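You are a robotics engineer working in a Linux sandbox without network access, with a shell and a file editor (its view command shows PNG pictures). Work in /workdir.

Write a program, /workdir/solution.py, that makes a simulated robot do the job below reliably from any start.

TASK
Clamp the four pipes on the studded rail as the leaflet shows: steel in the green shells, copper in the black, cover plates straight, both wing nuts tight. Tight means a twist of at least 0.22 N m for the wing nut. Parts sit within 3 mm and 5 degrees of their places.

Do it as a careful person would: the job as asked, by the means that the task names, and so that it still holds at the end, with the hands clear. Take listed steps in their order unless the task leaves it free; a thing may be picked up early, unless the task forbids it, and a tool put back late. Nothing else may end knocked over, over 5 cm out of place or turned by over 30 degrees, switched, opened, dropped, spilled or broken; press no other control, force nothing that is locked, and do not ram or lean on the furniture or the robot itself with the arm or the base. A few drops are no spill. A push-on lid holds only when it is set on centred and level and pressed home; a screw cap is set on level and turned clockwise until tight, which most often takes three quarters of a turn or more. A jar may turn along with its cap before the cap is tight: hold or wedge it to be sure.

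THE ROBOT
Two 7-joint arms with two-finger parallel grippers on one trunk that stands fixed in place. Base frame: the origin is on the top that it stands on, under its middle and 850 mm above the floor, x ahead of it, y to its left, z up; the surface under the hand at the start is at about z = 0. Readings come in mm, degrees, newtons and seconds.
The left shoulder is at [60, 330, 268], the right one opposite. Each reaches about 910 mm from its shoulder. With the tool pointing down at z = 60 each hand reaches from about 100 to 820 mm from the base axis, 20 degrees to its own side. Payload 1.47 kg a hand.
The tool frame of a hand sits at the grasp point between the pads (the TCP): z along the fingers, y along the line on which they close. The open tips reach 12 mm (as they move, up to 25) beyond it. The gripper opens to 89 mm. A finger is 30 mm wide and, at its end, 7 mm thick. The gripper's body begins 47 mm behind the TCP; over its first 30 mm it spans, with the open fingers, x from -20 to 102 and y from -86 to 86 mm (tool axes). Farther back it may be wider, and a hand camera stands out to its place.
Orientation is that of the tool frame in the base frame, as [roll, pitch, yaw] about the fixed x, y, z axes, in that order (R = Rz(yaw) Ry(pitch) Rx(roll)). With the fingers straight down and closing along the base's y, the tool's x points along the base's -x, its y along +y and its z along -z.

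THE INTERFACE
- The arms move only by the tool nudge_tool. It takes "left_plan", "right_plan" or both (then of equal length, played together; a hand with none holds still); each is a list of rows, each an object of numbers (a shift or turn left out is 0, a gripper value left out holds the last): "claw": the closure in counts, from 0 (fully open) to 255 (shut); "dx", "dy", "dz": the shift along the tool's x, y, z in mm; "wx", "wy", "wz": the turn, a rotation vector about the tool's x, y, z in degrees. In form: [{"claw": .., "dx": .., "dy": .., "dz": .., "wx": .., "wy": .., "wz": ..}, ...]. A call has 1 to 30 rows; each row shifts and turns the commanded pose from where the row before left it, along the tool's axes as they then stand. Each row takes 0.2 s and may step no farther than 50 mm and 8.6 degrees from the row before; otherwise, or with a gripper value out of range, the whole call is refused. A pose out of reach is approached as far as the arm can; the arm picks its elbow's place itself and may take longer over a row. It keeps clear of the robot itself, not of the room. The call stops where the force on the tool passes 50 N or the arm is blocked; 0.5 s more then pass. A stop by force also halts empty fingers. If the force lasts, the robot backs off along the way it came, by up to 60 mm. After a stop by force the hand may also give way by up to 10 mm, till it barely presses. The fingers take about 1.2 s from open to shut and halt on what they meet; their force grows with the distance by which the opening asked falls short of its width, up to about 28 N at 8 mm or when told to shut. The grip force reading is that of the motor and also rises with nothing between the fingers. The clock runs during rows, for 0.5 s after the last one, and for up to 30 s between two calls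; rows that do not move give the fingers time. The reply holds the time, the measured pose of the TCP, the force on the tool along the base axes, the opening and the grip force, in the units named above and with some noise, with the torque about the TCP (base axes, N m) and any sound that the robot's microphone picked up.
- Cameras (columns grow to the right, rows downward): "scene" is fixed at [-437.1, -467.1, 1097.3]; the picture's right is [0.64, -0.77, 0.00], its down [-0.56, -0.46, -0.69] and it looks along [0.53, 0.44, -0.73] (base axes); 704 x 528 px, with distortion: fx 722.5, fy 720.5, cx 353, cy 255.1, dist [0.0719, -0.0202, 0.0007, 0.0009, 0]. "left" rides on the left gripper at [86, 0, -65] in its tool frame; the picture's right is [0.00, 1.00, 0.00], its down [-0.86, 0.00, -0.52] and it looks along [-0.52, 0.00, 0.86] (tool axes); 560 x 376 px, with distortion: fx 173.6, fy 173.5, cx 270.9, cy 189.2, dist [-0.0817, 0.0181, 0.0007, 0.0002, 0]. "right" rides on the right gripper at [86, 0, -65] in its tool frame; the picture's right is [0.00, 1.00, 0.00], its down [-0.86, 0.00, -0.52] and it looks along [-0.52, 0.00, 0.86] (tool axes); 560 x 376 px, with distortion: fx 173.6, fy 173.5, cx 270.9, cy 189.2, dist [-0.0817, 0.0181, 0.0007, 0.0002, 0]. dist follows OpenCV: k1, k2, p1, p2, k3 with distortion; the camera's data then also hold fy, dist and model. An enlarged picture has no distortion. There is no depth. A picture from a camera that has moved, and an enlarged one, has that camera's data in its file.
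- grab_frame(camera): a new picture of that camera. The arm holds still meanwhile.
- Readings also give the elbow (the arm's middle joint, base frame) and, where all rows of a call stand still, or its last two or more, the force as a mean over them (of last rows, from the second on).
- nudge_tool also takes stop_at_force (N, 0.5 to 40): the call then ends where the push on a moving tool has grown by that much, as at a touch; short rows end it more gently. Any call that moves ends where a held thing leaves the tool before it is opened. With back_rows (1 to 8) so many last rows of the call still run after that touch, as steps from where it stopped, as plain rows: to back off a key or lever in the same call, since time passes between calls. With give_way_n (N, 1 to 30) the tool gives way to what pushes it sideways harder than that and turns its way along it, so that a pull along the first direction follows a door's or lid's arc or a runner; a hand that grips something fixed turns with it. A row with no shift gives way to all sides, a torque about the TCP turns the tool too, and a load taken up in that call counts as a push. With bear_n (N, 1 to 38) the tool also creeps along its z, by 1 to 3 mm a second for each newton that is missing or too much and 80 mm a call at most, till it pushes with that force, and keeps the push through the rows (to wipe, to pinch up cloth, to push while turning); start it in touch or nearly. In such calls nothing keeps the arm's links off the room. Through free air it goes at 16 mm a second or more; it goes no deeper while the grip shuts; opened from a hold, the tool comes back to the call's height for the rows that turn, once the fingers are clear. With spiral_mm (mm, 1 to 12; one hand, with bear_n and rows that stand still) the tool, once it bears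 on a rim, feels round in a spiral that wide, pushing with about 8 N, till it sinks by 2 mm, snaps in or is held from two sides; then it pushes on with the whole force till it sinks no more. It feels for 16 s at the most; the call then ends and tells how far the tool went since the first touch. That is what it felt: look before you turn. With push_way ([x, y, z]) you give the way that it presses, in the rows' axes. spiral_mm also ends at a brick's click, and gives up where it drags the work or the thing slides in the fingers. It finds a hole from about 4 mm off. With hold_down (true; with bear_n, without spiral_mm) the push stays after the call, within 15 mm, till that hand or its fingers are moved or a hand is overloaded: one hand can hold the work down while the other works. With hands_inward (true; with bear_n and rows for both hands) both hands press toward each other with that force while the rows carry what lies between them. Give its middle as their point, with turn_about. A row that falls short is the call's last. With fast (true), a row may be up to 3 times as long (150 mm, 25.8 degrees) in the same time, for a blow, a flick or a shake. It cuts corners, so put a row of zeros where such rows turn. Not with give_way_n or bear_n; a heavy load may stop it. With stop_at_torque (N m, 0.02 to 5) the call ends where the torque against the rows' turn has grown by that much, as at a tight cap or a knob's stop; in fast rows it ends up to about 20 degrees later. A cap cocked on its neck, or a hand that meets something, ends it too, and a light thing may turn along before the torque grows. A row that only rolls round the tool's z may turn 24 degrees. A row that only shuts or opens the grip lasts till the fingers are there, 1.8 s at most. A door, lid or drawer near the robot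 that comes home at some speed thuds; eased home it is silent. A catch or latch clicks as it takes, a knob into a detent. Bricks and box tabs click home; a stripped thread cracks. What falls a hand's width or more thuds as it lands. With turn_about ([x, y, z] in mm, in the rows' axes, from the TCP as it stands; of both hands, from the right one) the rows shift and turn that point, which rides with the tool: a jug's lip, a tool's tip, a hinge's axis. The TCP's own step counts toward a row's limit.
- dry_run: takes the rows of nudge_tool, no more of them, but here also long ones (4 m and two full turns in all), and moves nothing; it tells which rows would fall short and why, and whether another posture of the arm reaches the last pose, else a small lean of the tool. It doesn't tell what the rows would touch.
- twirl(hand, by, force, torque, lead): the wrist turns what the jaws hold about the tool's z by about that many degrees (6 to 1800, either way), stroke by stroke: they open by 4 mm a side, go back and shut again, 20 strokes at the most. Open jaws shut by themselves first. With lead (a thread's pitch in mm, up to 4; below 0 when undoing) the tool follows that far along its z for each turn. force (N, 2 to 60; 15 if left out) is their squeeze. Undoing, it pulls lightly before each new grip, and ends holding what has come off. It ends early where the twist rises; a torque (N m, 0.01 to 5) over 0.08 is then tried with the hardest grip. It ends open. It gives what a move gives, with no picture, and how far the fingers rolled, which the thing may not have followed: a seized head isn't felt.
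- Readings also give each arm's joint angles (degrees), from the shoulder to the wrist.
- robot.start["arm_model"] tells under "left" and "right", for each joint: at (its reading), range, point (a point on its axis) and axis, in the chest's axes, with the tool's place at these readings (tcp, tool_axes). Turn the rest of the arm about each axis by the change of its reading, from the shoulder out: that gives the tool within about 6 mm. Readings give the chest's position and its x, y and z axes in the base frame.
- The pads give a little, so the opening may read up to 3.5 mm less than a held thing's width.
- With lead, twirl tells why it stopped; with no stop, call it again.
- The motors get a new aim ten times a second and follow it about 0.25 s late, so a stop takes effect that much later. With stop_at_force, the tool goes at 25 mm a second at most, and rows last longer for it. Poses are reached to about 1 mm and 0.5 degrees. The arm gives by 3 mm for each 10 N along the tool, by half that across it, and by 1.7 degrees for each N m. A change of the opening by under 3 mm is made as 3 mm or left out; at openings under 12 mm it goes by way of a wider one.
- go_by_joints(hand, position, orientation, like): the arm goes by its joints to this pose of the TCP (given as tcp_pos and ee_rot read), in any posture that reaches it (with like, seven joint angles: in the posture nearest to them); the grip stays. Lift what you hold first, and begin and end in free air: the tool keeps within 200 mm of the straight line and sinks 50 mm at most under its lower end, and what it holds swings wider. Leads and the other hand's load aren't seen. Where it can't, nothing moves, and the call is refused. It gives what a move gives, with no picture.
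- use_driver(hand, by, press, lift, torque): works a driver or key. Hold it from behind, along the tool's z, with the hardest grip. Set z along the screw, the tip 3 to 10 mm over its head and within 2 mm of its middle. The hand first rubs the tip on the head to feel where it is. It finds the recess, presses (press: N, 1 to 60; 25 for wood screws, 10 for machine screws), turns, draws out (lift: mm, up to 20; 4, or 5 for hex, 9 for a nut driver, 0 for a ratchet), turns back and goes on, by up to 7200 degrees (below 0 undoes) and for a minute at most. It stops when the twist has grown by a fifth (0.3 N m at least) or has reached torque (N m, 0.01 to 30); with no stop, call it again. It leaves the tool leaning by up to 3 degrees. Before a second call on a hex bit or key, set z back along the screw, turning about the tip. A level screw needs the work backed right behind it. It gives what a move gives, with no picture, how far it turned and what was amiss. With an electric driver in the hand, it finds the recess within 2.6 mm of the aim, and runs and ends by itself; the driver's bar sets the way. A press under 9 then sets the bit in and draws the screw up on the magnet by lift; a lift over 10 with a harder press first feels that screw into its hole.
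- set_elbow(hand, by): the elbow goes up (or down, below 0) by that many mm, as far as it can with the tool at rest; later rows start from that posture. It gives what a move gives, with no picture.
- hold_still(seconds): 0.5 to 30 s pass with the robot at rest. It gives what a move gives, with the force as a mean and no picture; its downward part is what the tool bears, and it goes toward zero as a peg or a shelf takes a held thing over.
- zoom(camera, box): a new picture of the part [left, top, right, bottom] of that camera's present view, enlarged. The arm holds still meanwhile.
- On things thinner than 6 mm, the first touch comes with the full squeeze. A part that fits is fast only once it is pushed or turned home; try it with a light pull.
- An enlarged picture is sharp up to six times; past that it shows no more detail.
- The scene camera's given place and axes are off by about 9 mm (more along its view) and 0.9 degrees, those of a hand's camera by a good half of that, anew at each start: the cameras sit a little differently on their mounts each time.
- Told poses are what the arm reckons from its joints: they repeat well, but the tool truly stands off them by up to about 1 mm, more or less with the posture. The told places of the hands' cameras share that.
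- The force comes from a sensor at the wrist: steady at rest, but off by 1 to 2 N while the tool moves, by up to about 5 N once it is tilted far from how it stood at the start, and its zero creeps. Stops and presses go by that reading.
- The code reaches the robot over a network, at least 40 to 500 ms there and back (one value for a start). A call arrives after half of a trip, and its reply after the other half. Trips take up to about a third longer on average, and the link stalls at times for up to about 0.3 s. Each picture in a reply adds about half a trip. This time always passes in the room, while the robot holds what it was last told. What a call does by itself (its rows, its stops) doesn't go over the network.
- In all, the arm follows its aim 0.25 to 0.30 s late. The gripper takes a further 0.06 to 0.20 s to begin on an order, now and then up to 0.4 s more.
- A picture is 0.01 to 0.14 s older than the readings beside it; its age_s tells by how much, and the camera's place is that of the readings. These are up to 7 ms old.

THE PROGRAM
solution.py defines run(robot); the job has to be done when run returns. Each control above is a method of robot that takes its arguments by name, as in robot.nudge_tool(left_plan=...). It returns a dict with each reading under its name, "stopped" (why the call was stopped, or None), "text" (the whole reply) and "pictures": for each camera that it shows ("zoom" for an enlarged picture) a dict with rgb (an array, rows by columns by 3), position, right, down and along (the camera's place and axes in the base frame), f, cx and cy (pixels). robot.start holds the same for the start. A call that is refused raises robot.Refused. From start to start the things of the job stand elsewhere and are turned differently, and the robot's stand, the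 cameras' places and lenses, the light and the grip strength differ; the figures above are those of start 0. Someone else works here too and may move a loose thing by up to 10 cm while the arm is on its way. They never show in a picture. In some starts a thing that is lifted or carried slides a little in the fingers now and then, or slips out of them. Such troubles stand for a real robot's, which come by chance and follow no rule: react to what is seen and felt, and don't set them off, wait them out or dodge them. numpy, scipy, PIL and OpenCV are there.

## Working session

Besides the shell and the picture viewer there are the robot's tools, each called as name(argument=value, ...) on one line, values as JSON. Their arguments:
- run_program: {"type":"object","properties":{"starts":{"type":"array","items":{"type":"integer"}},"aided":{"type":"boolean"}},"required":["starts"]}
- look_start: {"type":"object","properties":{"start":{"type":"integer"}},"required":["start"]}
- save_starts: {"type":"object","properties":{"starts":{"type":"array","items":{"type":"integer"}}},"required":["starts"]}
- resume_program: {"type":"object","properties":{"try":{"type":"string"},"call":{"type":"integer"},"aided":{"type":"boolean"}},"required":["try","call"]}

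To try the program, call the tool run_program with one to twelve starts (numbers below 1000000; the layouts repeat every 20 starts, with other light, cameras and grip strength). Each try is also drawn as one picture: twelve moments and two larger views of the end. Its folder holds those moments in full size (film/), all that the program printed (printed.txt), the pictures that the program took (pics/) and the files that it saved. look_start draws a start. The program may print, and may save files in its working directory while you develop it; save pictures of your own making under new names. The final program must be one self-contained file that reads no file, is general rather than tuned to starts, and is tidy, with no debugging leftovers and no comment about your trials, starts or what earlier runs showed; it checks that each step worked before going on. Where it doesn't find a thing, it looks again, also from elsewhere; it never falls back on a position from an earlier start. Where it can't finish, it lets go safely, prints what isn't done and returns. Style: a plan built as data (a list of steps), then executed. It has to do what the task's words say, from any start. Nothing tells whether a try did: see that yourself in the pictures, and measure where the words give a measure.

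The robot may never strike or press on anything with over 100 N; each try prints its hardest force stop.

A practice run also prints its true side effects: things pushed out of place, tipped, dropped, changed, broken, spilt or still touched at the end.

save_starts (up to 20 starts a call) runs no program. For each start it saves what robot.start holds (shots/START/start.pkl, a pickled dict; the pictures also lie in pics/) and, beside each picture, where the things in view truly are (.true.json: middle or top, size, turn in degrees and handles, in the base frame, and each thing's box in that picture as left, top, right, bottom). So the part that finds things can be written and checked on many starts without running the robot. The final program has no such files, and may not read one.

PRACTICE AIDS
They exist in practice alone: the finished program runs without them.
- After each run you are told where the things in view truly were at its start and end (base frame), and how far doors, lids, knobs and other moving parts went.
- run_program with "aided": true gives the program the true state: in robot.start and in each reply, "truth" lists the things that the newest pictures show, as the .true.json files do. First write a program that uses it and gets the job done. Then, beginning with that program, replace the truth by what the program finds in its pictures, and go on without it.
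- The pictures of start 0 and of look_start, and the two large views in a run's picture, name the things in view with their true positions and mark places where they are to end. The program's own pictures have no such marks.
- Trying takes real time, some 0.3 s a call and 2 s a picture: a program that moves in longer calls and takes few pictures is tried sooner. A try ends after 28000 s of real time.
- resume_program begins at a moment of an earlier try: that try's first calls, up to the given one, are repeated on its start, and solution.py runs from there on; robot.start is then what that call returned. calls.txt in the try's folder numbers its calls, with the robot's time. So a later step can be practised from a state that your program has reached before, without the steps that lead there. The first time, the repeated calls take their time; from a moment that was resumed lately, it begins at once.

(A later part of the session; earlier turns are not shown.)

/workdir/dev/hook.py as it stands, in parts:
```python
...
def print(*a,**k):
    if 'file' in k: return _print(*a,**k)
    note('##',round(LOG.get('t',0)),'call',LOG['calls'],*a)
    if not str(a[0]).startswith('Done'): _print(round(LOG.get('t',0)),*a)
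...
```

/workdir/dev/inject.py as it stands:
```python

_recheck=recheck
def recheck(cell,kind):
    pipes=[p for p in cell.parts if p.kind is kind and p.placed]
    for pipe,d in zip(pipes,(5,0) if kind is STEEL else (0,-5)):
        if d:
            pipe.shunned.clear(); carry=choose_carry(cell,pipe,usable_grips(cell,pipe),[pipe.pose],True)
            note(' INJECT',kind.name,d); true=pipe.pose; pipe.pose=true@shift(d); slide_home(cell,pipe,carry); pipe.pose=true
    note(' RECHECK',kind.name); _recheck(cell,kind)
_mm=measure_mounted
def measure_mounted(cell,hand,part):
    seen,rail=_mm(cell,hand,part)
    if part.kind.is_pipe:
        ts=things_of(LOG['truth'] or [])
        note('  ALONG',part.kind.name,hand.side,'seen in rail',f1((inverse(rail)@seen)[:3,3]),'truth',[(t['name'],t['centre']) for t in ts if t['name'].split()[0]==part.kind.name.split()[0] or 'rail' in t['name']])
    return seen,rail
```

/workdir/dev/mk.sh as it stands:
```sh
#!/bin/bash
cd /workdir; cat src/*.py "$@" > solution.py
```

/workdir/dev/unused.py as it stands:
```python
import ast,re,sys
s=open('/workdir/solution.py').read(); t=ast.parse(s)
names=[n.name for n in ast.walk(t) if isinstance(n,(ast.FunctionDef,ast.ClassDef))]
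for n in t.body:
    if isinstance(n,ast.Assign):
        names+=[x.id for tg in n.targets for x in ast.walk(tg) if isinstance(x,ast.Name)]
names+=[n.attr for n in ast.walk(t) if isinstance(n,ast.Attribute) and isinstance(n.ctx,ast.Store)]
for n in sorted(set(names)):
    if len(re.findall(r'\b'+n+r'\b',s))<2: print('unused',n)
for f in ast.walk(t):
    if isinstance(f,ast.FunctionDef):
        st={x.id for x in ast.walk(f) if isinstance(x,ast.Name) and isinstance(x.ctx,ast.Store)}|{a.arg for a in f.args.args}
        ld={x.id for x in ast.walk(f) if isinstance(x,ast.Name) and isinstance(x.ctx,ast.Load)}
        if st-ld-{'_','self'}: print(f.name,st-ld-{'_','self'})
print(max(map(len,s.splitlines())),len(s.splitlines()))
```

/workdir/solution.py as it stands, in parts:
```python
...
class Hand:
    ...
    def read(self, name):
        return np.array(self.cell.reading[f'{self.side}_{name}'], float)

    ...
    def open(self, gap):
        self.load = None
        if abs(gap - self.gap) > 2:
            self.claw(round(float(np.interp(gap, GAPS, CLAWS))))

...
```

```bash
cd /workdir; bash dev/mk.sh dev/hook.py dev/inject.py; python3 -c "import ast;ast.parse(open('solution.py').read())"
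```

```text
(no output)
```

run_program(starts=[228,227], aided=true)

```text
start 228: the program ran to its end; ended at 1019 s after 579 calls; force stops 0; side effects: none; picture: runs/056_start228/film.png
truly, at the start (base frame, mm): green clamp shell middle [113.0, -157.0, 9.0], turned -179.0 degrees; green clamp shell middle [190.0, 0.0, 21.0], turned -90.0 degrees; green clamp shell middle [190.0, -70.0, 21.0], turned -90.0 degrees; green clamp shell middle [190.0, -140.0, 21.0], turned -90.0 degrees; steel pipe middle [290.0, 495.0, 32.0], turned 0.0 degrees; steel pipe middle [290.0, 551.0, 32.0], turned 0.0 degrees; black clamp shell middle [260.0, 75.0, 19.0], turned 77.0 degrees; black clamp shell middle [146.0, 86.0, 19.0], turned -102.0 degrees; black clamp shell middle [291.0, -70.0, 19.0], turned -90.0 degrees; black clamp shell middle [291.0, -140.0, 19.0], turned -90.0 degrees; copper pipe middle [290.0, 604.0, 29.0], turned 0.0 degrees; copper pipe middle [290.0, 654.0, 29.0], turned 0.0 degrees; cover plate middle [390.0, -15.0, 24.0], turned -90.0 degrees; cover plate middle [390.0, -80.0, 24.0], turned -90.0 degrees; wing nut middle [475.0, -146.0, 20.0], turned -61.0 degrees; wing nut middle [285.0, -6.0, 20.0], turned -115.0 degrees
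truly, at the end (base frame, mm): green clamp shell middle [235.0, 312.0, 125.0], turned -90.0 degrees; green clamp shell middle [234.0, 188.0, 125.0], turned 90.0 degrees; green clamp shell middle [234.0, 188.0, 143.0], turned -90.0 degrees; green clamp shell middle [235.0, 312.0, 143.0], turned -90.0 degrees; steel pipe middle [259.0, 250.0, 134.0], turned -90.0 degrees; steel pipe middle [211.0, 250.0, 134.0], turned -90.0 degrees; black clamp shell middle [235.0, 313.0, 159.0], turned -90.0 degrees; black clamp shell middle [235.0, 188.0, 159.0], turned -90.0 degrees; black clamp shell middle [235.0, 188.0, 174.0], turned -90.0 degrees; black clamp shell middle [235.0, 312.0, 174.0], turned -90.0 degrees; copper pipe middle [255.0, 250.0, 166.0], turned -90.0 degrees; copper pipe middle [215.0, 249.0, 166.0], turned -90.0 degrees; cover plate middle [235.0, 189.0, 183.0], turned 90.0 degrees; cover plate middle [235.0, 312.0, 183.0], turned -90.0 degrees; wing nut middle [235.0, 312.0, 196.0], turned -1.0 degrees; wing nut middle [235.0, 188.0, 196.0], turned 138.0 degrees
318 a steel pipe had shifted
541 a copper pipe had shifted

start 227: the program ran to its end; ended at 1071 s after 606 calls; force stops 0; side effects: none; picture: runs/056_start227/film.png
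truly, at the start (base frame, mm): green clamp shell middle [169.0, -104.0, 18.0], turned -47.0 degrees; green clamp shell middle [240.0, -200.0, 21.0], turned -90.0 degrees; green clamp shell middle [240.0, -270.0, 21.0], turned -90.0 degrees; green clamp shell middle [240.0, -340.0, 21.0], turned -90.0 degrees; steel pipe middle [340.0, 295.0, 32.0], turned 0.0 degrees; steel pipe middle [340.0, 351.0, 32.0], turned 0.0 degrees; black clamp shell middle [546.0, -245.0, 19.0], turned 18.0 degrees; black clamp shell middle [171.0, 40.0, 17.0], turned -77.0 degrees; black clamp shell middle [341.0, -270.0, 19.0], turned -90.0 degrees; black clamp shell middle [341.0, -340.0, 19.0], turned -90.0 degrees; copper pipe middle [340.0, 404.0, 29.0], turned 0.0 degrees; copper pipe middle [340.0, 454.0, 29.0], turned 0.0 degrees; cover plate middle [440.0, -215.0, 24.0], turned -90.0 degrees; cover plate middle [440.0, -280.0, 24.0], turned -90.0 degrees; wing nut middle [318.0, -214.0, 20.0], turned 49.0 degrees; wing nut middle [504.0, -176.0, 20.0], turned 178.0 degrees
truly, at the end (base frame, mm): green clamp shell middle [284.0, -12.0, 125.0], turned -90.0 degrees; green clamp shell middle [285.0, 113.0, 125.0], turned 90.0 degrees; green clamp shell middle [284.0, -12.0, 143.0], turned -90.0 degrees; green clamp shell middle [285.0, 112.0, 143.0], turned -90.0 degrees; steel pipe middle [309.0, 51.0, 134.0], turned -90.0 degrees; steel pipe middle [261.0, 50.0, 134.0], turned -90.0 degrees; black clamp shell middle [285.0, 112.0, 159.0], turned 90.0 degrees; black clamp shell middle [285.0, -12.0, 159.0], turned -90.0 degrees; black clamp shell middle [285.0, -11.0, 174.0], turned -90.0 degrees; black clamp shell middle [285.0, 113.0, 174.0], turned -90.0 degrees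; copper pipe middle [305.0, 50.0, 166.0], turned -90.0 degrees; copper pipe middle [265.0, 51.0, 166.0], turned -90.0 degrees; cover plate middle [285.0, -12.0, 183.0], turned 89.0 degrees; cover plate middle [286.0, 113.0, 183.0], turned -90.0 degrees; wing nut middle [285.0, 112.0, 196.0], turned 136.0 degrees; wing nut middle [285.0, -12.0, 196.0], turned 133.0 degrees
312 a steel pipe had shifted
529 a copper pipe had shifted
```

```bash
cd /workdir; for s in 228 227; do echo == $s; grep -E 'ALONG|INJECT|RECHECK|shifted|on rail.*(steel|copper)' runs/056_start$s/log.txt | cut -c1-260; done; ls runs/056_start228 | grep -E 'measuremounted.*(steel|copper)'
```

```text
== 228
  on rail v047_measuremounted-l-steel [-0.4 -0.2  0.  -0.  -0.  -0.3] q 1.43 err [0.5 0.6 0.1] (yaw -90.0 tilt 1)
  ALONG steel pipe left seen in rail [ 24.3  -1.  134.1] truth [('steel pipe', [259.0, 249.0, 134.0]), ('steel pipe', [290.0, 551.0, 32.0])]
  on rail v049_measuremounted-l-steel [ 0.  -0.5  0.  -0.   0.  -0.1] q 1.72 err [-0.2  0.2  0.1] (yaw -90.0 tilt 0)
  ALONG steel pipe left seen in rail [-24.6  -0.9 134.1] truth [('steel pipe', [259.0, 249.0, 134.0]), ('steel pipe', [211.0, 249.0, 134.0])]
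 INJECT steel pipe 5
  on rail v058_measuremounted-r-steel [-5.8  0.9  0.   0.  -0.  -0.7] q 1.56 err [-0.8  0.1  0.1] (yaw -90.0 tilt 0)
  ALONG steel pipe right seen in rail [ 22.8  -0.7 134.1] truth [('steel pipe', [259.0, 249.0, 134.0]), ('steel pipe', [211.0, 249.0, 134.0])]
 RECHECK steel pipe
  on rail v059_measuremounted-r-steel [ 3.3  0.2  0.   0.   0.  -0.3] q 1.54 err [-0.2 -0.8  0.1] (yaw -90.0 tilt 1)
  ALONG steel pipe right seen in rail [ 23.7   3.4 134.1] truth [('steel pipe', [259.0, 254.0, 134.0]), ('steel pipe', [211.0, 249.0, 134.0])]
## 318 call 190 a steel pipe had shifted
  on rail v060_measuremounted-r-steel [ 0.   0.3  0.   0.  -0.  -0.3] q 1.57 err [-0.3 -0.1  0.1] (yaw -90.0 tilt 0)
  ALONG steel pipe right seen in rail [ 23.8   0.9 134.1] truth [('steel pipe', [259.0, 250.0, 134.0]), ('steel pipe', [211.0, 249.0, 134.0])]
  on rail v061_measuremounted-r-steel [-0.4  0.3  0.   0.  -0.  -0.8] q 1.56 err [-0.3  0.5  0.1] (yaw -90.0 tilt 0)
  ALONG steel pipe right seen in rail [-24.9   0.5 134.1] truth [('steel pipe', [259.0, 250.0, 134.0]), ('steel pipe', [211.0, 249.0, 134.0])]
  on rail v071_measuremounted-l-copper [ 0.  -0.7  0.   0.   0.   0.1] q 1.26 err [-1.1 -0.3  0.4] (yaw -90.0 tilt 0)
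  ALONG copper pipe left seen in rail [ 19.6  -0.4 166.4] truth [('copper pipe', [256.0, 250.0, 166.0]), ('copper pipe', [290.0, 654.0, 29.0])]
  on rail v073_measuremounted-l-copper [ 0.4 -0.3  0.  -0.  -0.  -0.2] q 1.23 err [-0.7 -0.1  0.4] (yaw -90.0 tilt 0)
  ALONG copper pipe left seen in rail [-20.3  -1.5 166.4] truth [('copper pipe', [256.0, 250.0, 166.0]), ('copper pipe', [216.0, 249.0, 166.0])]
  on rail v074_measuremounted-l-copper [ 0.  -0.3  0.  -0.  -0.  -0.4] q 1.23 err [0.3 0.4 0.4] (yaw -90.0 tilt 0)
  ALONG copper pipe left seen in rail [-20.   -0.1 166.4] truth [('copper pipe', [255.0, 250.0, 166.0]), ('copper pipe', [215.0, 250.0, 166.0])]
 INJECT copper pipe -5
  on rail v083_measuremounted-r-copper [ 5.8  1.1 -0.   0.  -0.  -0.7] q 1.20 err [-1.1  0.8  0.4] (yaw -90.0 tilt 0)
  ALONG copper pipe right seen in rail [-21.4   0.9 166.4] truth [('copper pipe', [255.0, 250.0, 166.0]), ('copper pipe', [215.0, 250.0, 166.0])]
 RECHECK copper pipe
  on rail v084_measuremounted-r-copper [ 0.4 -0.2  0.   0.  -0.  -0.1] q 1.29 err [0.2 0.3 0.4] (yaw -90.0 tilt 0)
  ALONG copper pipe right seen in rail [ 20.8   1.2 166.4] truth [('copper pipe', [255.0, 250.0, 166.0]), ('copper pipe', [215.0, 244.0, 166.0])]
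  on rail v085_measuremounted-r-copper [-5.4  0.2  0.   0.  -0.  -0.8] q 1.34 err [-0.1  0.5  0.4] (yaw -90.0 tilt 0)
  ALONG copper pipe right seen in rail [-20.9  -4.5 166.4] truth [('copper pipe', [255.0, 250.0, 166.0]), ('copper pipe', [215.0, 244.0, 166.0])]
## 541 call 327 a copper pipe had shifted
  on rail v086_measuremounted-r-copper [-0.8 -0.3 -0.   0.   0.  -0.2] q 1.25 err [0.4 0.1 0.4] (yaw -90.0 tilt 1)
  ALONG copper pipe right seen in rail [-20.   -1.2 166.4] truth [('copper pipe', [255.0, 250.0, 166.0]), ('copper pipe', [215.0, 249.0, 166.0])]
== 227
  on rail v045_measuremounted-r-steel [-0.   0.1  0.   0.  -0.   0.1] q 1.53 err [ 0.6 -0.8  0.1] (yaw -90.0 tilt 0)
  ALONG steel pipe right seen in rail [ 24.2   0.8 134.1] truth [('steel pipe', [309.0, 51.0, 134.0]), ('steel pipe', [340.0, 351.0, 32.0])]
  on rail v047_measuremounted-l-steel [-0.  -0.2  0.   0.   0.  -0.1] q 1.47 err [-1.   0.7  0.1] (yaw -90.0 tilt 0)
  ALONG steel pipe left seen in rail [-24.2  -0.9 134.1] truth [('steel pipe', [309.0, 51.0, 134.0]), ('steel pipe', [261.0, 49.0, 134.0])]
 INJECT steel pipe 5
  on rail v056_measuremounted-r-steel [-3.8 -0.4  0.  -0.  -0.  -0.6] q 1.49 err [0.3 0.  0.1] (yaw -90.0 tilt 0)
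  ALONG steel pipe right seen in rail [ 24.3   1.1 134.1] truth [('steel pipe', [309.0, 51.0, 134.0]), ('steel pipe', [261.0, 49.0, 134.0])]
 RECHECK steel pipe
  on rail v057_measuremounted-r-steel [ 4.6 -0.4  0.  -0.  -0.  -0.6] q 1.46 err [ 0.3 -0.6  0.1] (yaw -90.0 tilt 0)
  ALONG steel pipe right seen in rail [ 24.    4.  134.1] truth [('steel pipe', [309.0, 55.0, 134.0]), ('steel pipe', [261.0, 49.0, 134.0])]
## 312 call 180 a steel pipe had shifted
  on rail v058_measuremounted-r-steel [ 1.7 -0.1  0.  -0.  -0.  -0.4] q 1.49 err [-0.   0.4  0.1] (yaw -90.0 tilt 0)
  ALONG steel pipe right seen in rail [ 23.7   1.7 134.1] truth [('steel pipe', [309.0, 51.0, 134.0]), ('steel pipe', [261.0, 49.0, 134.0])]
  on rail v059_measuremounted-r-steel [-0.4 -0.2  0.  -0.  -0.  -0.4] q 1.63 err [0.2 0.3 0.1] (yaw -90.0 tilt 0)
  ALONG steel pipe right seen in rail [-24.6  -0.5 134.1] truth [('steel pipe', [309.0, 51.0, 134.0]), ('steel pipe', [261.0, 49.0, 134.0])]
  on rail v069_measuremounted-l-copper [-0.4 -0.1  0.   0.  -0.  -0.1] q 1.28 err [-0.8  0.3  0.4] (yaw -90.0 tilt 0)
  ALONG copper pipe left seen in rail [ 20.2   0.3 166.4] truth [('copper pipe', [306.0, 50.0, 166.0]), ('copper pipe', [340.0, 454.0, 29.0])]
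  on rail v071_measuremounted-l-copper [ 0.8 -0.4  0.   0.   0.   0. ] q 1.28 err [-0.1  0.6  0.4] (yaw -90.0 tilt 0)
  ALONG copper pipe left seen in rail [-20.   -0.5 166.4] truth [('copper pipe', [305.0, 50.0, 166.0]), ('copper pipe', [265.0, 49.0, 166.0])]
 INJECT copper pipe -5
  on rail v080_measuremounted-r-copper [ 4.6 -0.5  0.  -0.   0.  -0.3] q 1.39 err [0.4 0.3 0.4] (yaw -90.0 tilt 0)
  ALONG copper pipe right seen in rail [-20.   -0.9 166.4] truth [('copper pipe', [305.0, 50.0, 166.0]), ('copper pipe', [265.0, 49.0, 166.0])]
 RECHECK copper pipe
  on rail v081_measuremounted-r-copper [-0.  -0.4 -0.  -0.  -0.  -0.3] q 1.34 err [ 0.3 -0.2  0.4] (yaw -90.0 tilt 0)
  ALONG copper pipe right seen in rail [ 20.   -0.1 166.4] truth [('copper pipe', [305.0, 50.0, 166.0]), ('copper pipe', [265.0, 45.0, 166.0])]
  on rail v082_measuremounted-r-copper [-5.  0.  0.  0.  0.  0.] q 1.35 err [-0.1 -0.3  0.4] (yaw -90.0 tilt 0)
  ALONG copper pipe right seen in rail [-20.7  -4.8 166.4] truth [('copper pipe', [305.0, 50.0, 166.0]), ('copper pipe', [265.0, 45.0, 166.0])]
## 529 call 310 a copper pipe had shifted
  on rail v083_measuremounted-r-copper [ 0.8  0.6 -0.  -0.   0.   0.3] q 1.37 err [-0.7  0.6  0.4] (yaw -90.0 tilt 0)
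  ALONG copper pipe right seen in rail [-21.    0.4 166.4] truth [('copper pipe', [305.0, 50.0, 166.0]), ('copper pipe', [265.0, 50.0, 166.0])]
v047_measuremounted-l-steel.pkl
v049_measuremounted-l-steel.pkl
v058_measuremounted-r-steel.pkl
v059_measuremounted-r-steel.pkl
v060_measuremounted-r-steel.pkl
v061_measuremounted-r-steel.pkl
v071_measuremounted-l-copper.pkl
v073_measuremounted-l-copper.pkl
v074_measuremounted-l-copper.pkl
v083_measuremounted-r-copper.pkl
v084_measuremounted-r-copper.pkl
v085_measuremounted-r-copper.pkl
v086_measuremounted-r-copper.pkl
```

View /workdir/runs/056_start228/film.png

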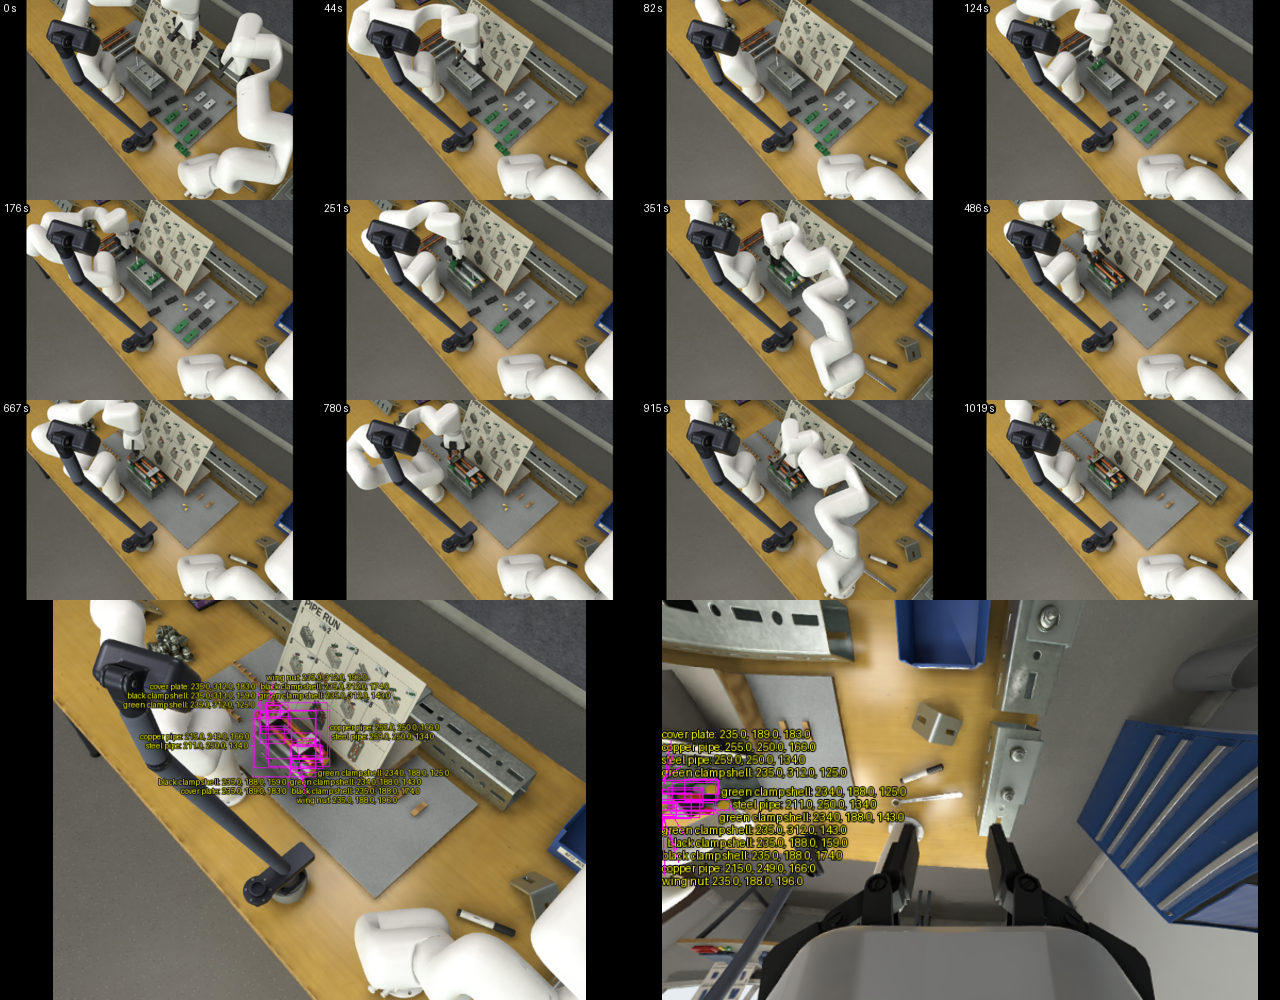

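```bash
cd /workdir; bash dev/mk.sh; mkdir -p bak/src_057; cp src/* bak/src_057/; python3 dev/unused.py; grep -nE 'pickle|LOG|truth|open\(["'"'"']' solution.py; python3 -c "
import importlib.util as u
s=u.spec_from_file_location('s','solution.py');m=u.module_from_spec(s);s.loader.exec_module(m);print([x.words for x in m.PLAN])"; rm -rf __pycache__; for d in runs/055_* runs/056_*; do echo $d $(stat -c %y $d/pics/$(ls $d/pics | head -1) | cut -c12-19) $(stat -c %y $d/film.png | cut -c12-19); done
```

```text
unused __post_init__
unused run
screw_on {'place', 'cell'}
140 2344
['board, rail and parts found', 'green shell, grooves up, on the left stud', 'green shell, grooves up, on the right stud', 'far steel pipe', 'near steel pipe', 'green shell, grooves down, on the left stud', 'green shell, grooves down, on the right stud', 'steel pipes still in their places', 'black shell, grooves up, on the left stud', 'black shell, grooves up, on the right stud', 'parts drawn out of tight places', 'far copper pipe', 'near copper pipe', 'black shell, grooves down, on the left stud', 'black shell, grooves down, on the right stud', 'copper pipes still in their places', 'cover plate on the left stud', 'cover plate on the right stud', 'wing nut tight on the left stud', 'wing nut tight on the right stud']
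runs/055_start224 00:00:00 00:00:00
runs/055_start225 00:00:00 00:00:00
runs/055_start226 00:00:00 00:00:00
runs/055_start227 00:00:00 00:00:00
runs/055_start228 00:00:00 00:00:00
runs/055_start229 00:00:00 00:00:00
runs/055_start230 00:00:00 00:00:00
runs/055_start231 00:00:00 00:00:00
runs/055_start232 00:00:00 00:00:00
runs/055_start233 00:00:00 00:00:00
runs/055_start236 00:00:00 00:00:00
runs/055_start242 00:00:00 00:00:00
runs/056_start227 00:00:00 00:00:00
runs/056_start228 00:00:00 00:00:00
```

run_program(starts=[234,235,237,238])

```text
start 234: the program ran to its end; ended at 1265 s after 658 calls; force stops 0; side effects: none; picture: runs/057_start234/film.png
truly, at the start (base frame, mm): green clamp shell middle [202.0, 36.0, 21.0], turned -31.0 degrees; green clamp shell middle [114.0, 86.0, 9.0], turned 180.0 degrees; green clamp shell middle [190.0, -70.0, 21.0], turned -90.0 degrees; green clamp shell middle [190.0, -140.0, 21.0], turned -90.0 degrees; steel pipe middle [290.0, 495.0, 32.0], turned 0.0 degrees; steel pipe middle [290.0, 551.0, 32.0], turned 0.0 degrees; black clamp shell middle [291.0, 70.0, 19.0], turned -90.0 degrees; black clamp shell middle [122.0, 219.0, 17.0], turned 148.0 degrees; black clamp shell middle [291.0, -70.0, 19.0], turned -90.0 degrees; black clamp shell middle [291.0, -140.0, 19.0], turned -90.0 degrees; copper pipe middle [290.0, 604.0, 29.0], turned 0.0 degrees; copper pipe middle [290.0, 654.0, 29.0], turned 0.0 degrees; cover plate middle [390.0, -15.0, 24.0], turned -90.0 degrees; cover plate middle [390.0, -80.0, 24.0], turned -90.0 degrees; wing nut middle [482.0, -63.0, 20.0], turned -14.0 degrees; wing nut middle [283.0, -4.0, 20.0], turned 144.0 degrees
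truly, at the end (base frame, mm): green clamp shell middle [235.0, 312.0, 125.0], turned 90.0 degrees; green clamp shell middle [235.0, 188.0, 125.0], turned 90.0 degrees; green clamp shell middle [235.0, 188.0, 143.0], turned -90.0 degrees; green clamp shell middle [235.0, 312.0, 143.0], turned -90.0 degrees; steel pipe middle [259.0, 249.0, 134.0], turned -90.0 degrees; steel pipe middle [211.0, 250.0, 134.0], turned -90.0 degrees; black clamp shell middle [236.0, 313.0, 159.0], turned 90.0 degrees; black clamp shell middle [235.0, 188.0, 159.0], turned 90.0 degrees; black clamp shell middle [235.0, 189.0, 174.0], turned -90.0 degrees; black clamp shell middle [236.0, 312.0, 174.0], turned -90.0 degrees; copper pipe middle [255.0, 251.0, 166.0], turned -90.0 degrees; copper pipe middle [215.0, 250.0, 166.0], turned -90.0 degrees; cover plate middle [234.0, 188.0, 183.0], turned 90.0 degrees; cover plate middle [235.0, 312.0, 183.0], turned -91.0 degrees; wing nut middle [235.0, 312.0, 196.0], turned 1.0 degrees; wing nut middle [235.0, 188.0, 196.0], turned 140.0 degrees
Done: board, rail and parts found
Done: green shell, grooves up, on the left stud
Done: green shell, grooves up, on the right stud
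Done: far steel pipe
Done: near steel pipe
Done: green shell, grooves down, on the left stud
Done: green shell, grooves down, on the right stud
Done: steel pipes still in their places
Done: black shell, grooves up, on the left stud
Done: black shell, grooves up, on the right stud
Done: parts drawn out of tight places
Done: far copper pipe
Done: near copper pipe
Done: black shell, grooves down, on the left stud
Done: black shell, grooves down, on the right stud
Done: copper pipes still in their places
Done: cover plate on the left stud
Done: cover plate on the right stud
wing nut tight on the left stud: the fingers did not get hold of the wing nut
Done: wing nut tight on the left stud
Done: wing nut tight on the right stud

start 235: the program ran to its end; ended at 1262 s after 600 calls; force stops 0; side effects: none; picture: runs/057_start235/film.png
truly, at the start (base frame, mm): green clamp shell middle [530.0, -190.0, 21.0], turned -155.0 degrees; green clamp shell middle [240.0, -150.0, 21.0], turned -90.0 degrees; green clamp shell middle [240.0, -220.0, 21.0], turned -90.0 degrees; green clamp shell middle [240.0, -290.0, 21.0], turned -90.0 degrees; steel pipe middle [340.0, 345.0, 32.0], turned 0.0 degrees; steel pipe middle [340.0, 401.0, 32.0], turned 0.0 degrees; black clamp shell middle [174.0, 5.0, 18.0], turned -111.0 degrees; black clamp shell middle [306.0, -49.0, 19.0], turned 110.0 degrees; black clamp shell middle [341.0, -220.0, 19.0], turned -90.0 degrees; black clamp shell middle [341.0, -290.0, 19.0], turned -90.0 degrees; copper pipe middle [340.0, 454.0, 29.0], turned 0.0 degrees; copper pipe middle [340.0, 504.0, 29.0], turned 0.0 degrees; cover plate middle [440.0, -165.0, 24.0], turned -90.0 degrees; cover plate middle [440.0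, -230.0, 24.0], turned -90.0 degrees; wing nut middle [483.0, -336.0, 10.0], turned -92.0 degrees; wing nut middle [526.0, -277.0, 20.0], turned 148.0 degrees
truly, at the end (base frame, mm): green clamp shell middle [284.0, 162.0, 125.0], turned -90.0 degrees; green clamp shell middle [284.0, 39.0, 125.0], turned -90.0 degrees; green clamp shell middle [284.0, 38.0, 143.0], turned -90.0 degrees; green clamp shell middle [284.0, 163.0, 143.0], turned -90.0 degrees; steel pipe middle [308.0, 100.0, 134.0], turned -90.0 degrees; steel pipe middle [260.0, 102.0, 134.0], turned -90.0 degrees; black clamp shell middle [285.0, 38.0, 159.0], turned -90.0 degrees; black clamp shell middle [285.0, 162.0, 159.0], turned 90.0 degrees; black clamp shell middle [285.0, 38.0, 174.0], turned -90.0 degrees; black clamp shell middle [285.0, 163.0, 174.0], turned -90.0 degrees; copper pipe middle [305.0, 100.0, 166.0], turned -90.0 degrees; copper pipe middle [265.0, 100.0, 166.0], turned -90.0 degrees; cover plate middle [284.0, 38.0, 183.0], turned -91.0 degrees; cover plate middle [285.0, 163.0, 183.0], turned -91.0 degrees; wing nut middle [285.0, 38.0, 196.0], turned 134.0 degrees; wing nut middle [285.0, 162.0, 196.0], turned -43.0 degrees
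Done: board, rail and parts found
Done: green shell, grooves up, on the left stud
Done: green shell, grooves up, on the right stud
Done: far steel pipe
Done: near steel pipe
Done: green shell, grooves down, on the left stud
green shell, grooves down, on the right stud: the left arm finds no free way
Done: green shell, grooves down, on the right stud
Done: steel pipes still in their places
Done: black shell, grooves up, on the left stud
Done: black shell, grooves up, on the right stud
Done: parts drawn out of tight places
Done: far copper pipe
Done: near copper pipe
Done: black shell, grooves down, on the left stud
Done: black shell, grooves down, on the right stud
Done: copper pipes still in their places
Done: cover plate on the left stud
Done: cover plate on the right stud
Done: wing nut tight on the left stud
Done: wing nut tight on the right stud

start 237: the program ran to its end; ended at 972 s after 565 calls; force stops 0; side effects: none; picture: runs/057_start237/film.png
truly, at the start (base frame, mm): green clamp shell middle [227.0, 7.0, 21.0], turned 76.0 degrees; green clamp shell middle [163.0, 77.0, 18.0], turned -88.0 degrees; green clamp shell middle [240.0, -170.0, 21.0], turned -90.0 degrees; green clamp shell middle [240.0, -240.0, 21.0], turned -90.0 degrees; steel pipe middle [340.0, 395.0, 32.0], turned 0.0 degrees; steel pipe middle [340.0, 451.0, 32.0], turned 0.0 degrees; black clamp shell middle [549.0, -265.0, 19.0], turned 103.0 degrees; black clamp shell middle [344.0, -48.0, 19.0], turned -102.0 degrees; black clamp shell middle [341.0, -170.0, 19.0], turned -90.0 degrees; black clamp shell middle [341.0, -240.0, 19.0], turned -90.0 degrees; copper pipe middle [340.0, 504.0, 29.0], turned 0.0 degrees; copper pipe middle [340.0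, 554.0, 29.0], turned 0.0 degrees; cover plate middle [440.0, -115.0, 24.0], turned -90.0 degrees; cover plate middle [440.0, -180.0, 24.0], turned -90.0 degrees; wing nut middle [374.0, -284.0, 9.0], turned -174.0 degrees; wing nut middle [335.0, -5.0, 20.0], turned 179.0 degrees
truly, at the end (base frame, mm): green clamp shell middle [285.0, 213.0, 125.0], turned 90.0 degrees; green clamp shell middle [284.0, 88.0, 125.0], turned -90.0 degrees; green clamp shell middle [284.0, 88.0, 143.0], turned -90.0 degrees; green clamp shell middle [285.0, 213.0, 143.0], turned -90.0 degrees; steel pipe middle [309.0, 149.0, 134.0], turned -90.0 degrees; steel pipe middle [261.0, 151.0, 134.0], turned -90.0 degrees; black clamp shell middle [285.0, 213.0, 159.0], turned 90.0 degrees; black clamp shell middle [284.0, 88.0, 159.0], turned 90.0 degrees; black clamp shell middle [284.0, 89.0, 174.0], turned -90.0 degrees; black clamp shell middle [285.0, 213.0, 174.0], turned -90.0 degrees; copper pipe middle [305.0, 149.0, 166.0], turned -90.0 degrees; copper pipe middle [265.0, 150.0, 166.0], turned -90.0 degrees; cover plate middle [285.0, 89.0, 183.0], turned 89.0 degrees; cover plate middle [286.0, 213.0, 183.0], turned -90.0 degrees; wing nut middle [285.0, 212.0, 196.0], turned 135.0 degrees; wing nut middle [284.0, 88.0, 196.0], turned -43.0 degrees
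Done: board, rail and parts found
Done: green shell, grooves up, on the left stud
Done: green shell, grooves up, on the right stud
Done: far steel pipe
Done: near steel pipe
Done: green shell, grooves down, on the left stud
Done: green shell, grooves down, on the right stud
Done: steel pipes still in their places
Done: black shell, grooves up, on the left stud
Done: black shell, grooves up, on the right stud
Done: parts drawn out of tight places
Done: far copper pipe
Done: near copper pipe
Done: black shell, grooves down, on the left stud
Done: black shell, grooves down, on the right stud
Done: copper pipes still in their places
Done: cover plate on the left stud
Done: cover plate on the right stud
Done: wing nut tight on the left stud
Done: wing nut tight on the right stud

start 238: the program ran to its end; ended at 1096 s after 629 calls; force stops 0; side effects: none; picture: runs/057_start238/film.png
truly, at the start (base frame, mm): green clamp shell middle [338.0, -60.0, 21.0], turned -139.0 degrees; green clamp shell middle [240.0, -150.0, 21.0], turned -90.0 degrees; green clamp shell middle [240.0, -220.0, 21.0], turned -90.0 degrees; green clamp shell middle [240.0, -290.0, 21.0], turned -90.0 degrees; steel pipe middle [340.0, 345.0, 32.0], turned 0.0 degrees; steel pipe middle [340.0, 401.0, 32.0], turned 0.0 degrees; black clamp shell middle [189.0, 138.0, 19.0], turned -26.0 degrees; black clamp shell middle [525.0, -334.0, 17.0], turned 171.0 degrees; black clamp shell middle [341.0, -220.0, 19.0], turned -90.0 degrees; black clamp shell middle [341.0, -290.0, 19.0], turned -90.0 degrees; copper pipe middle [340.0, 454.0, 29.0], turned 0.0 degrees; copper pipe middle [340.0, 504.0, 29.0], turned 0.0 degrees; cover plate middle [440.0, -165.0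, 24.0], turned -90.0 degrees; cover plate middle [440.0, -230.0, 24.0], turned -90.0 degrees; wing nut middle [533.0, -148.0, 20.0], turned 18.0 degrees; wing nut middle [410.0, -321.0, 20.0], turned -127.0 degrees
truly, at the end (base frame, mm): green clamp shell middle [285.0, 38.0, 125.0], turned -90.0 degrees; green clamp shell middle [285.0, 162.0, 125.0], turned -90.0 degrees; green clamp shell middle [285.0, 38.0, 143.0], turned -90.0 degrees; green clamp shell middle [285.0, 163.0, 143.0], turned -90.0 degrees; steel pipe middle [309.0, 100.0, 134.0], turned -90.0 degrees; steel pipe middle [261.0, 100.0, 134.0], turned -90.0 degrees; black clamp shell middle [284.0, 38.0, 159.0], turned -90.0 degrees; black clamp shell middle [285.0, 163.0, 159.0], turned 90.0 degrees; black clamp shell middle [284.0, 39.0, 174.0], turned -90.0 degrees; black clamp shell middle [285.0, 163.0, 174.0], turned -90.0 degrees; copper pipe middle [305.0, 100.0, 166.0], turned -90.0 degrees; copper pipe middle [265.0, 101.0, 166.0], turned -90.0 degrees; cover plate middle [284.0, 38.0, 183.0], turned -90.0 degrees; cover plate middle [285.0, 163.0, 183.0], turned -91.0 degrees; wing nut middle [285.0, 39.0, 196.0], turned -135.0 degrees; wing nut middle [285.0, 163.0, 196.0], turned 135.0 degrees
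Done: board, rail and parts found
Done: green shell, grooves up, on the left stud
green shell, grooves up, on the right stud: the green shell did not come to its seat
Done: green shell, grooves up, on the right stud
Done: far steel pipe
Done: near steel pipe
Done: green shell, grooves down, on the left stud
Done: green shell, grooves down, on the right stud
Done: steel pipes still in their places
Done: black shell, grooves up, on the left stud
Done: black shell, grooves up, on the right stud
Done: parts drawn out of tight places
Done: far copper pipe
Done: near copper pipe
Done: black shell, grooves down, on the left stud
Done: black shell, grooves down, on the right stud
Done: copper pipes still in their places
Done: cover plate on the left stud
Done: cover plate on the right stud
Done: wing nut tight on the left stud
Done: wing nut tight on the right stud
```

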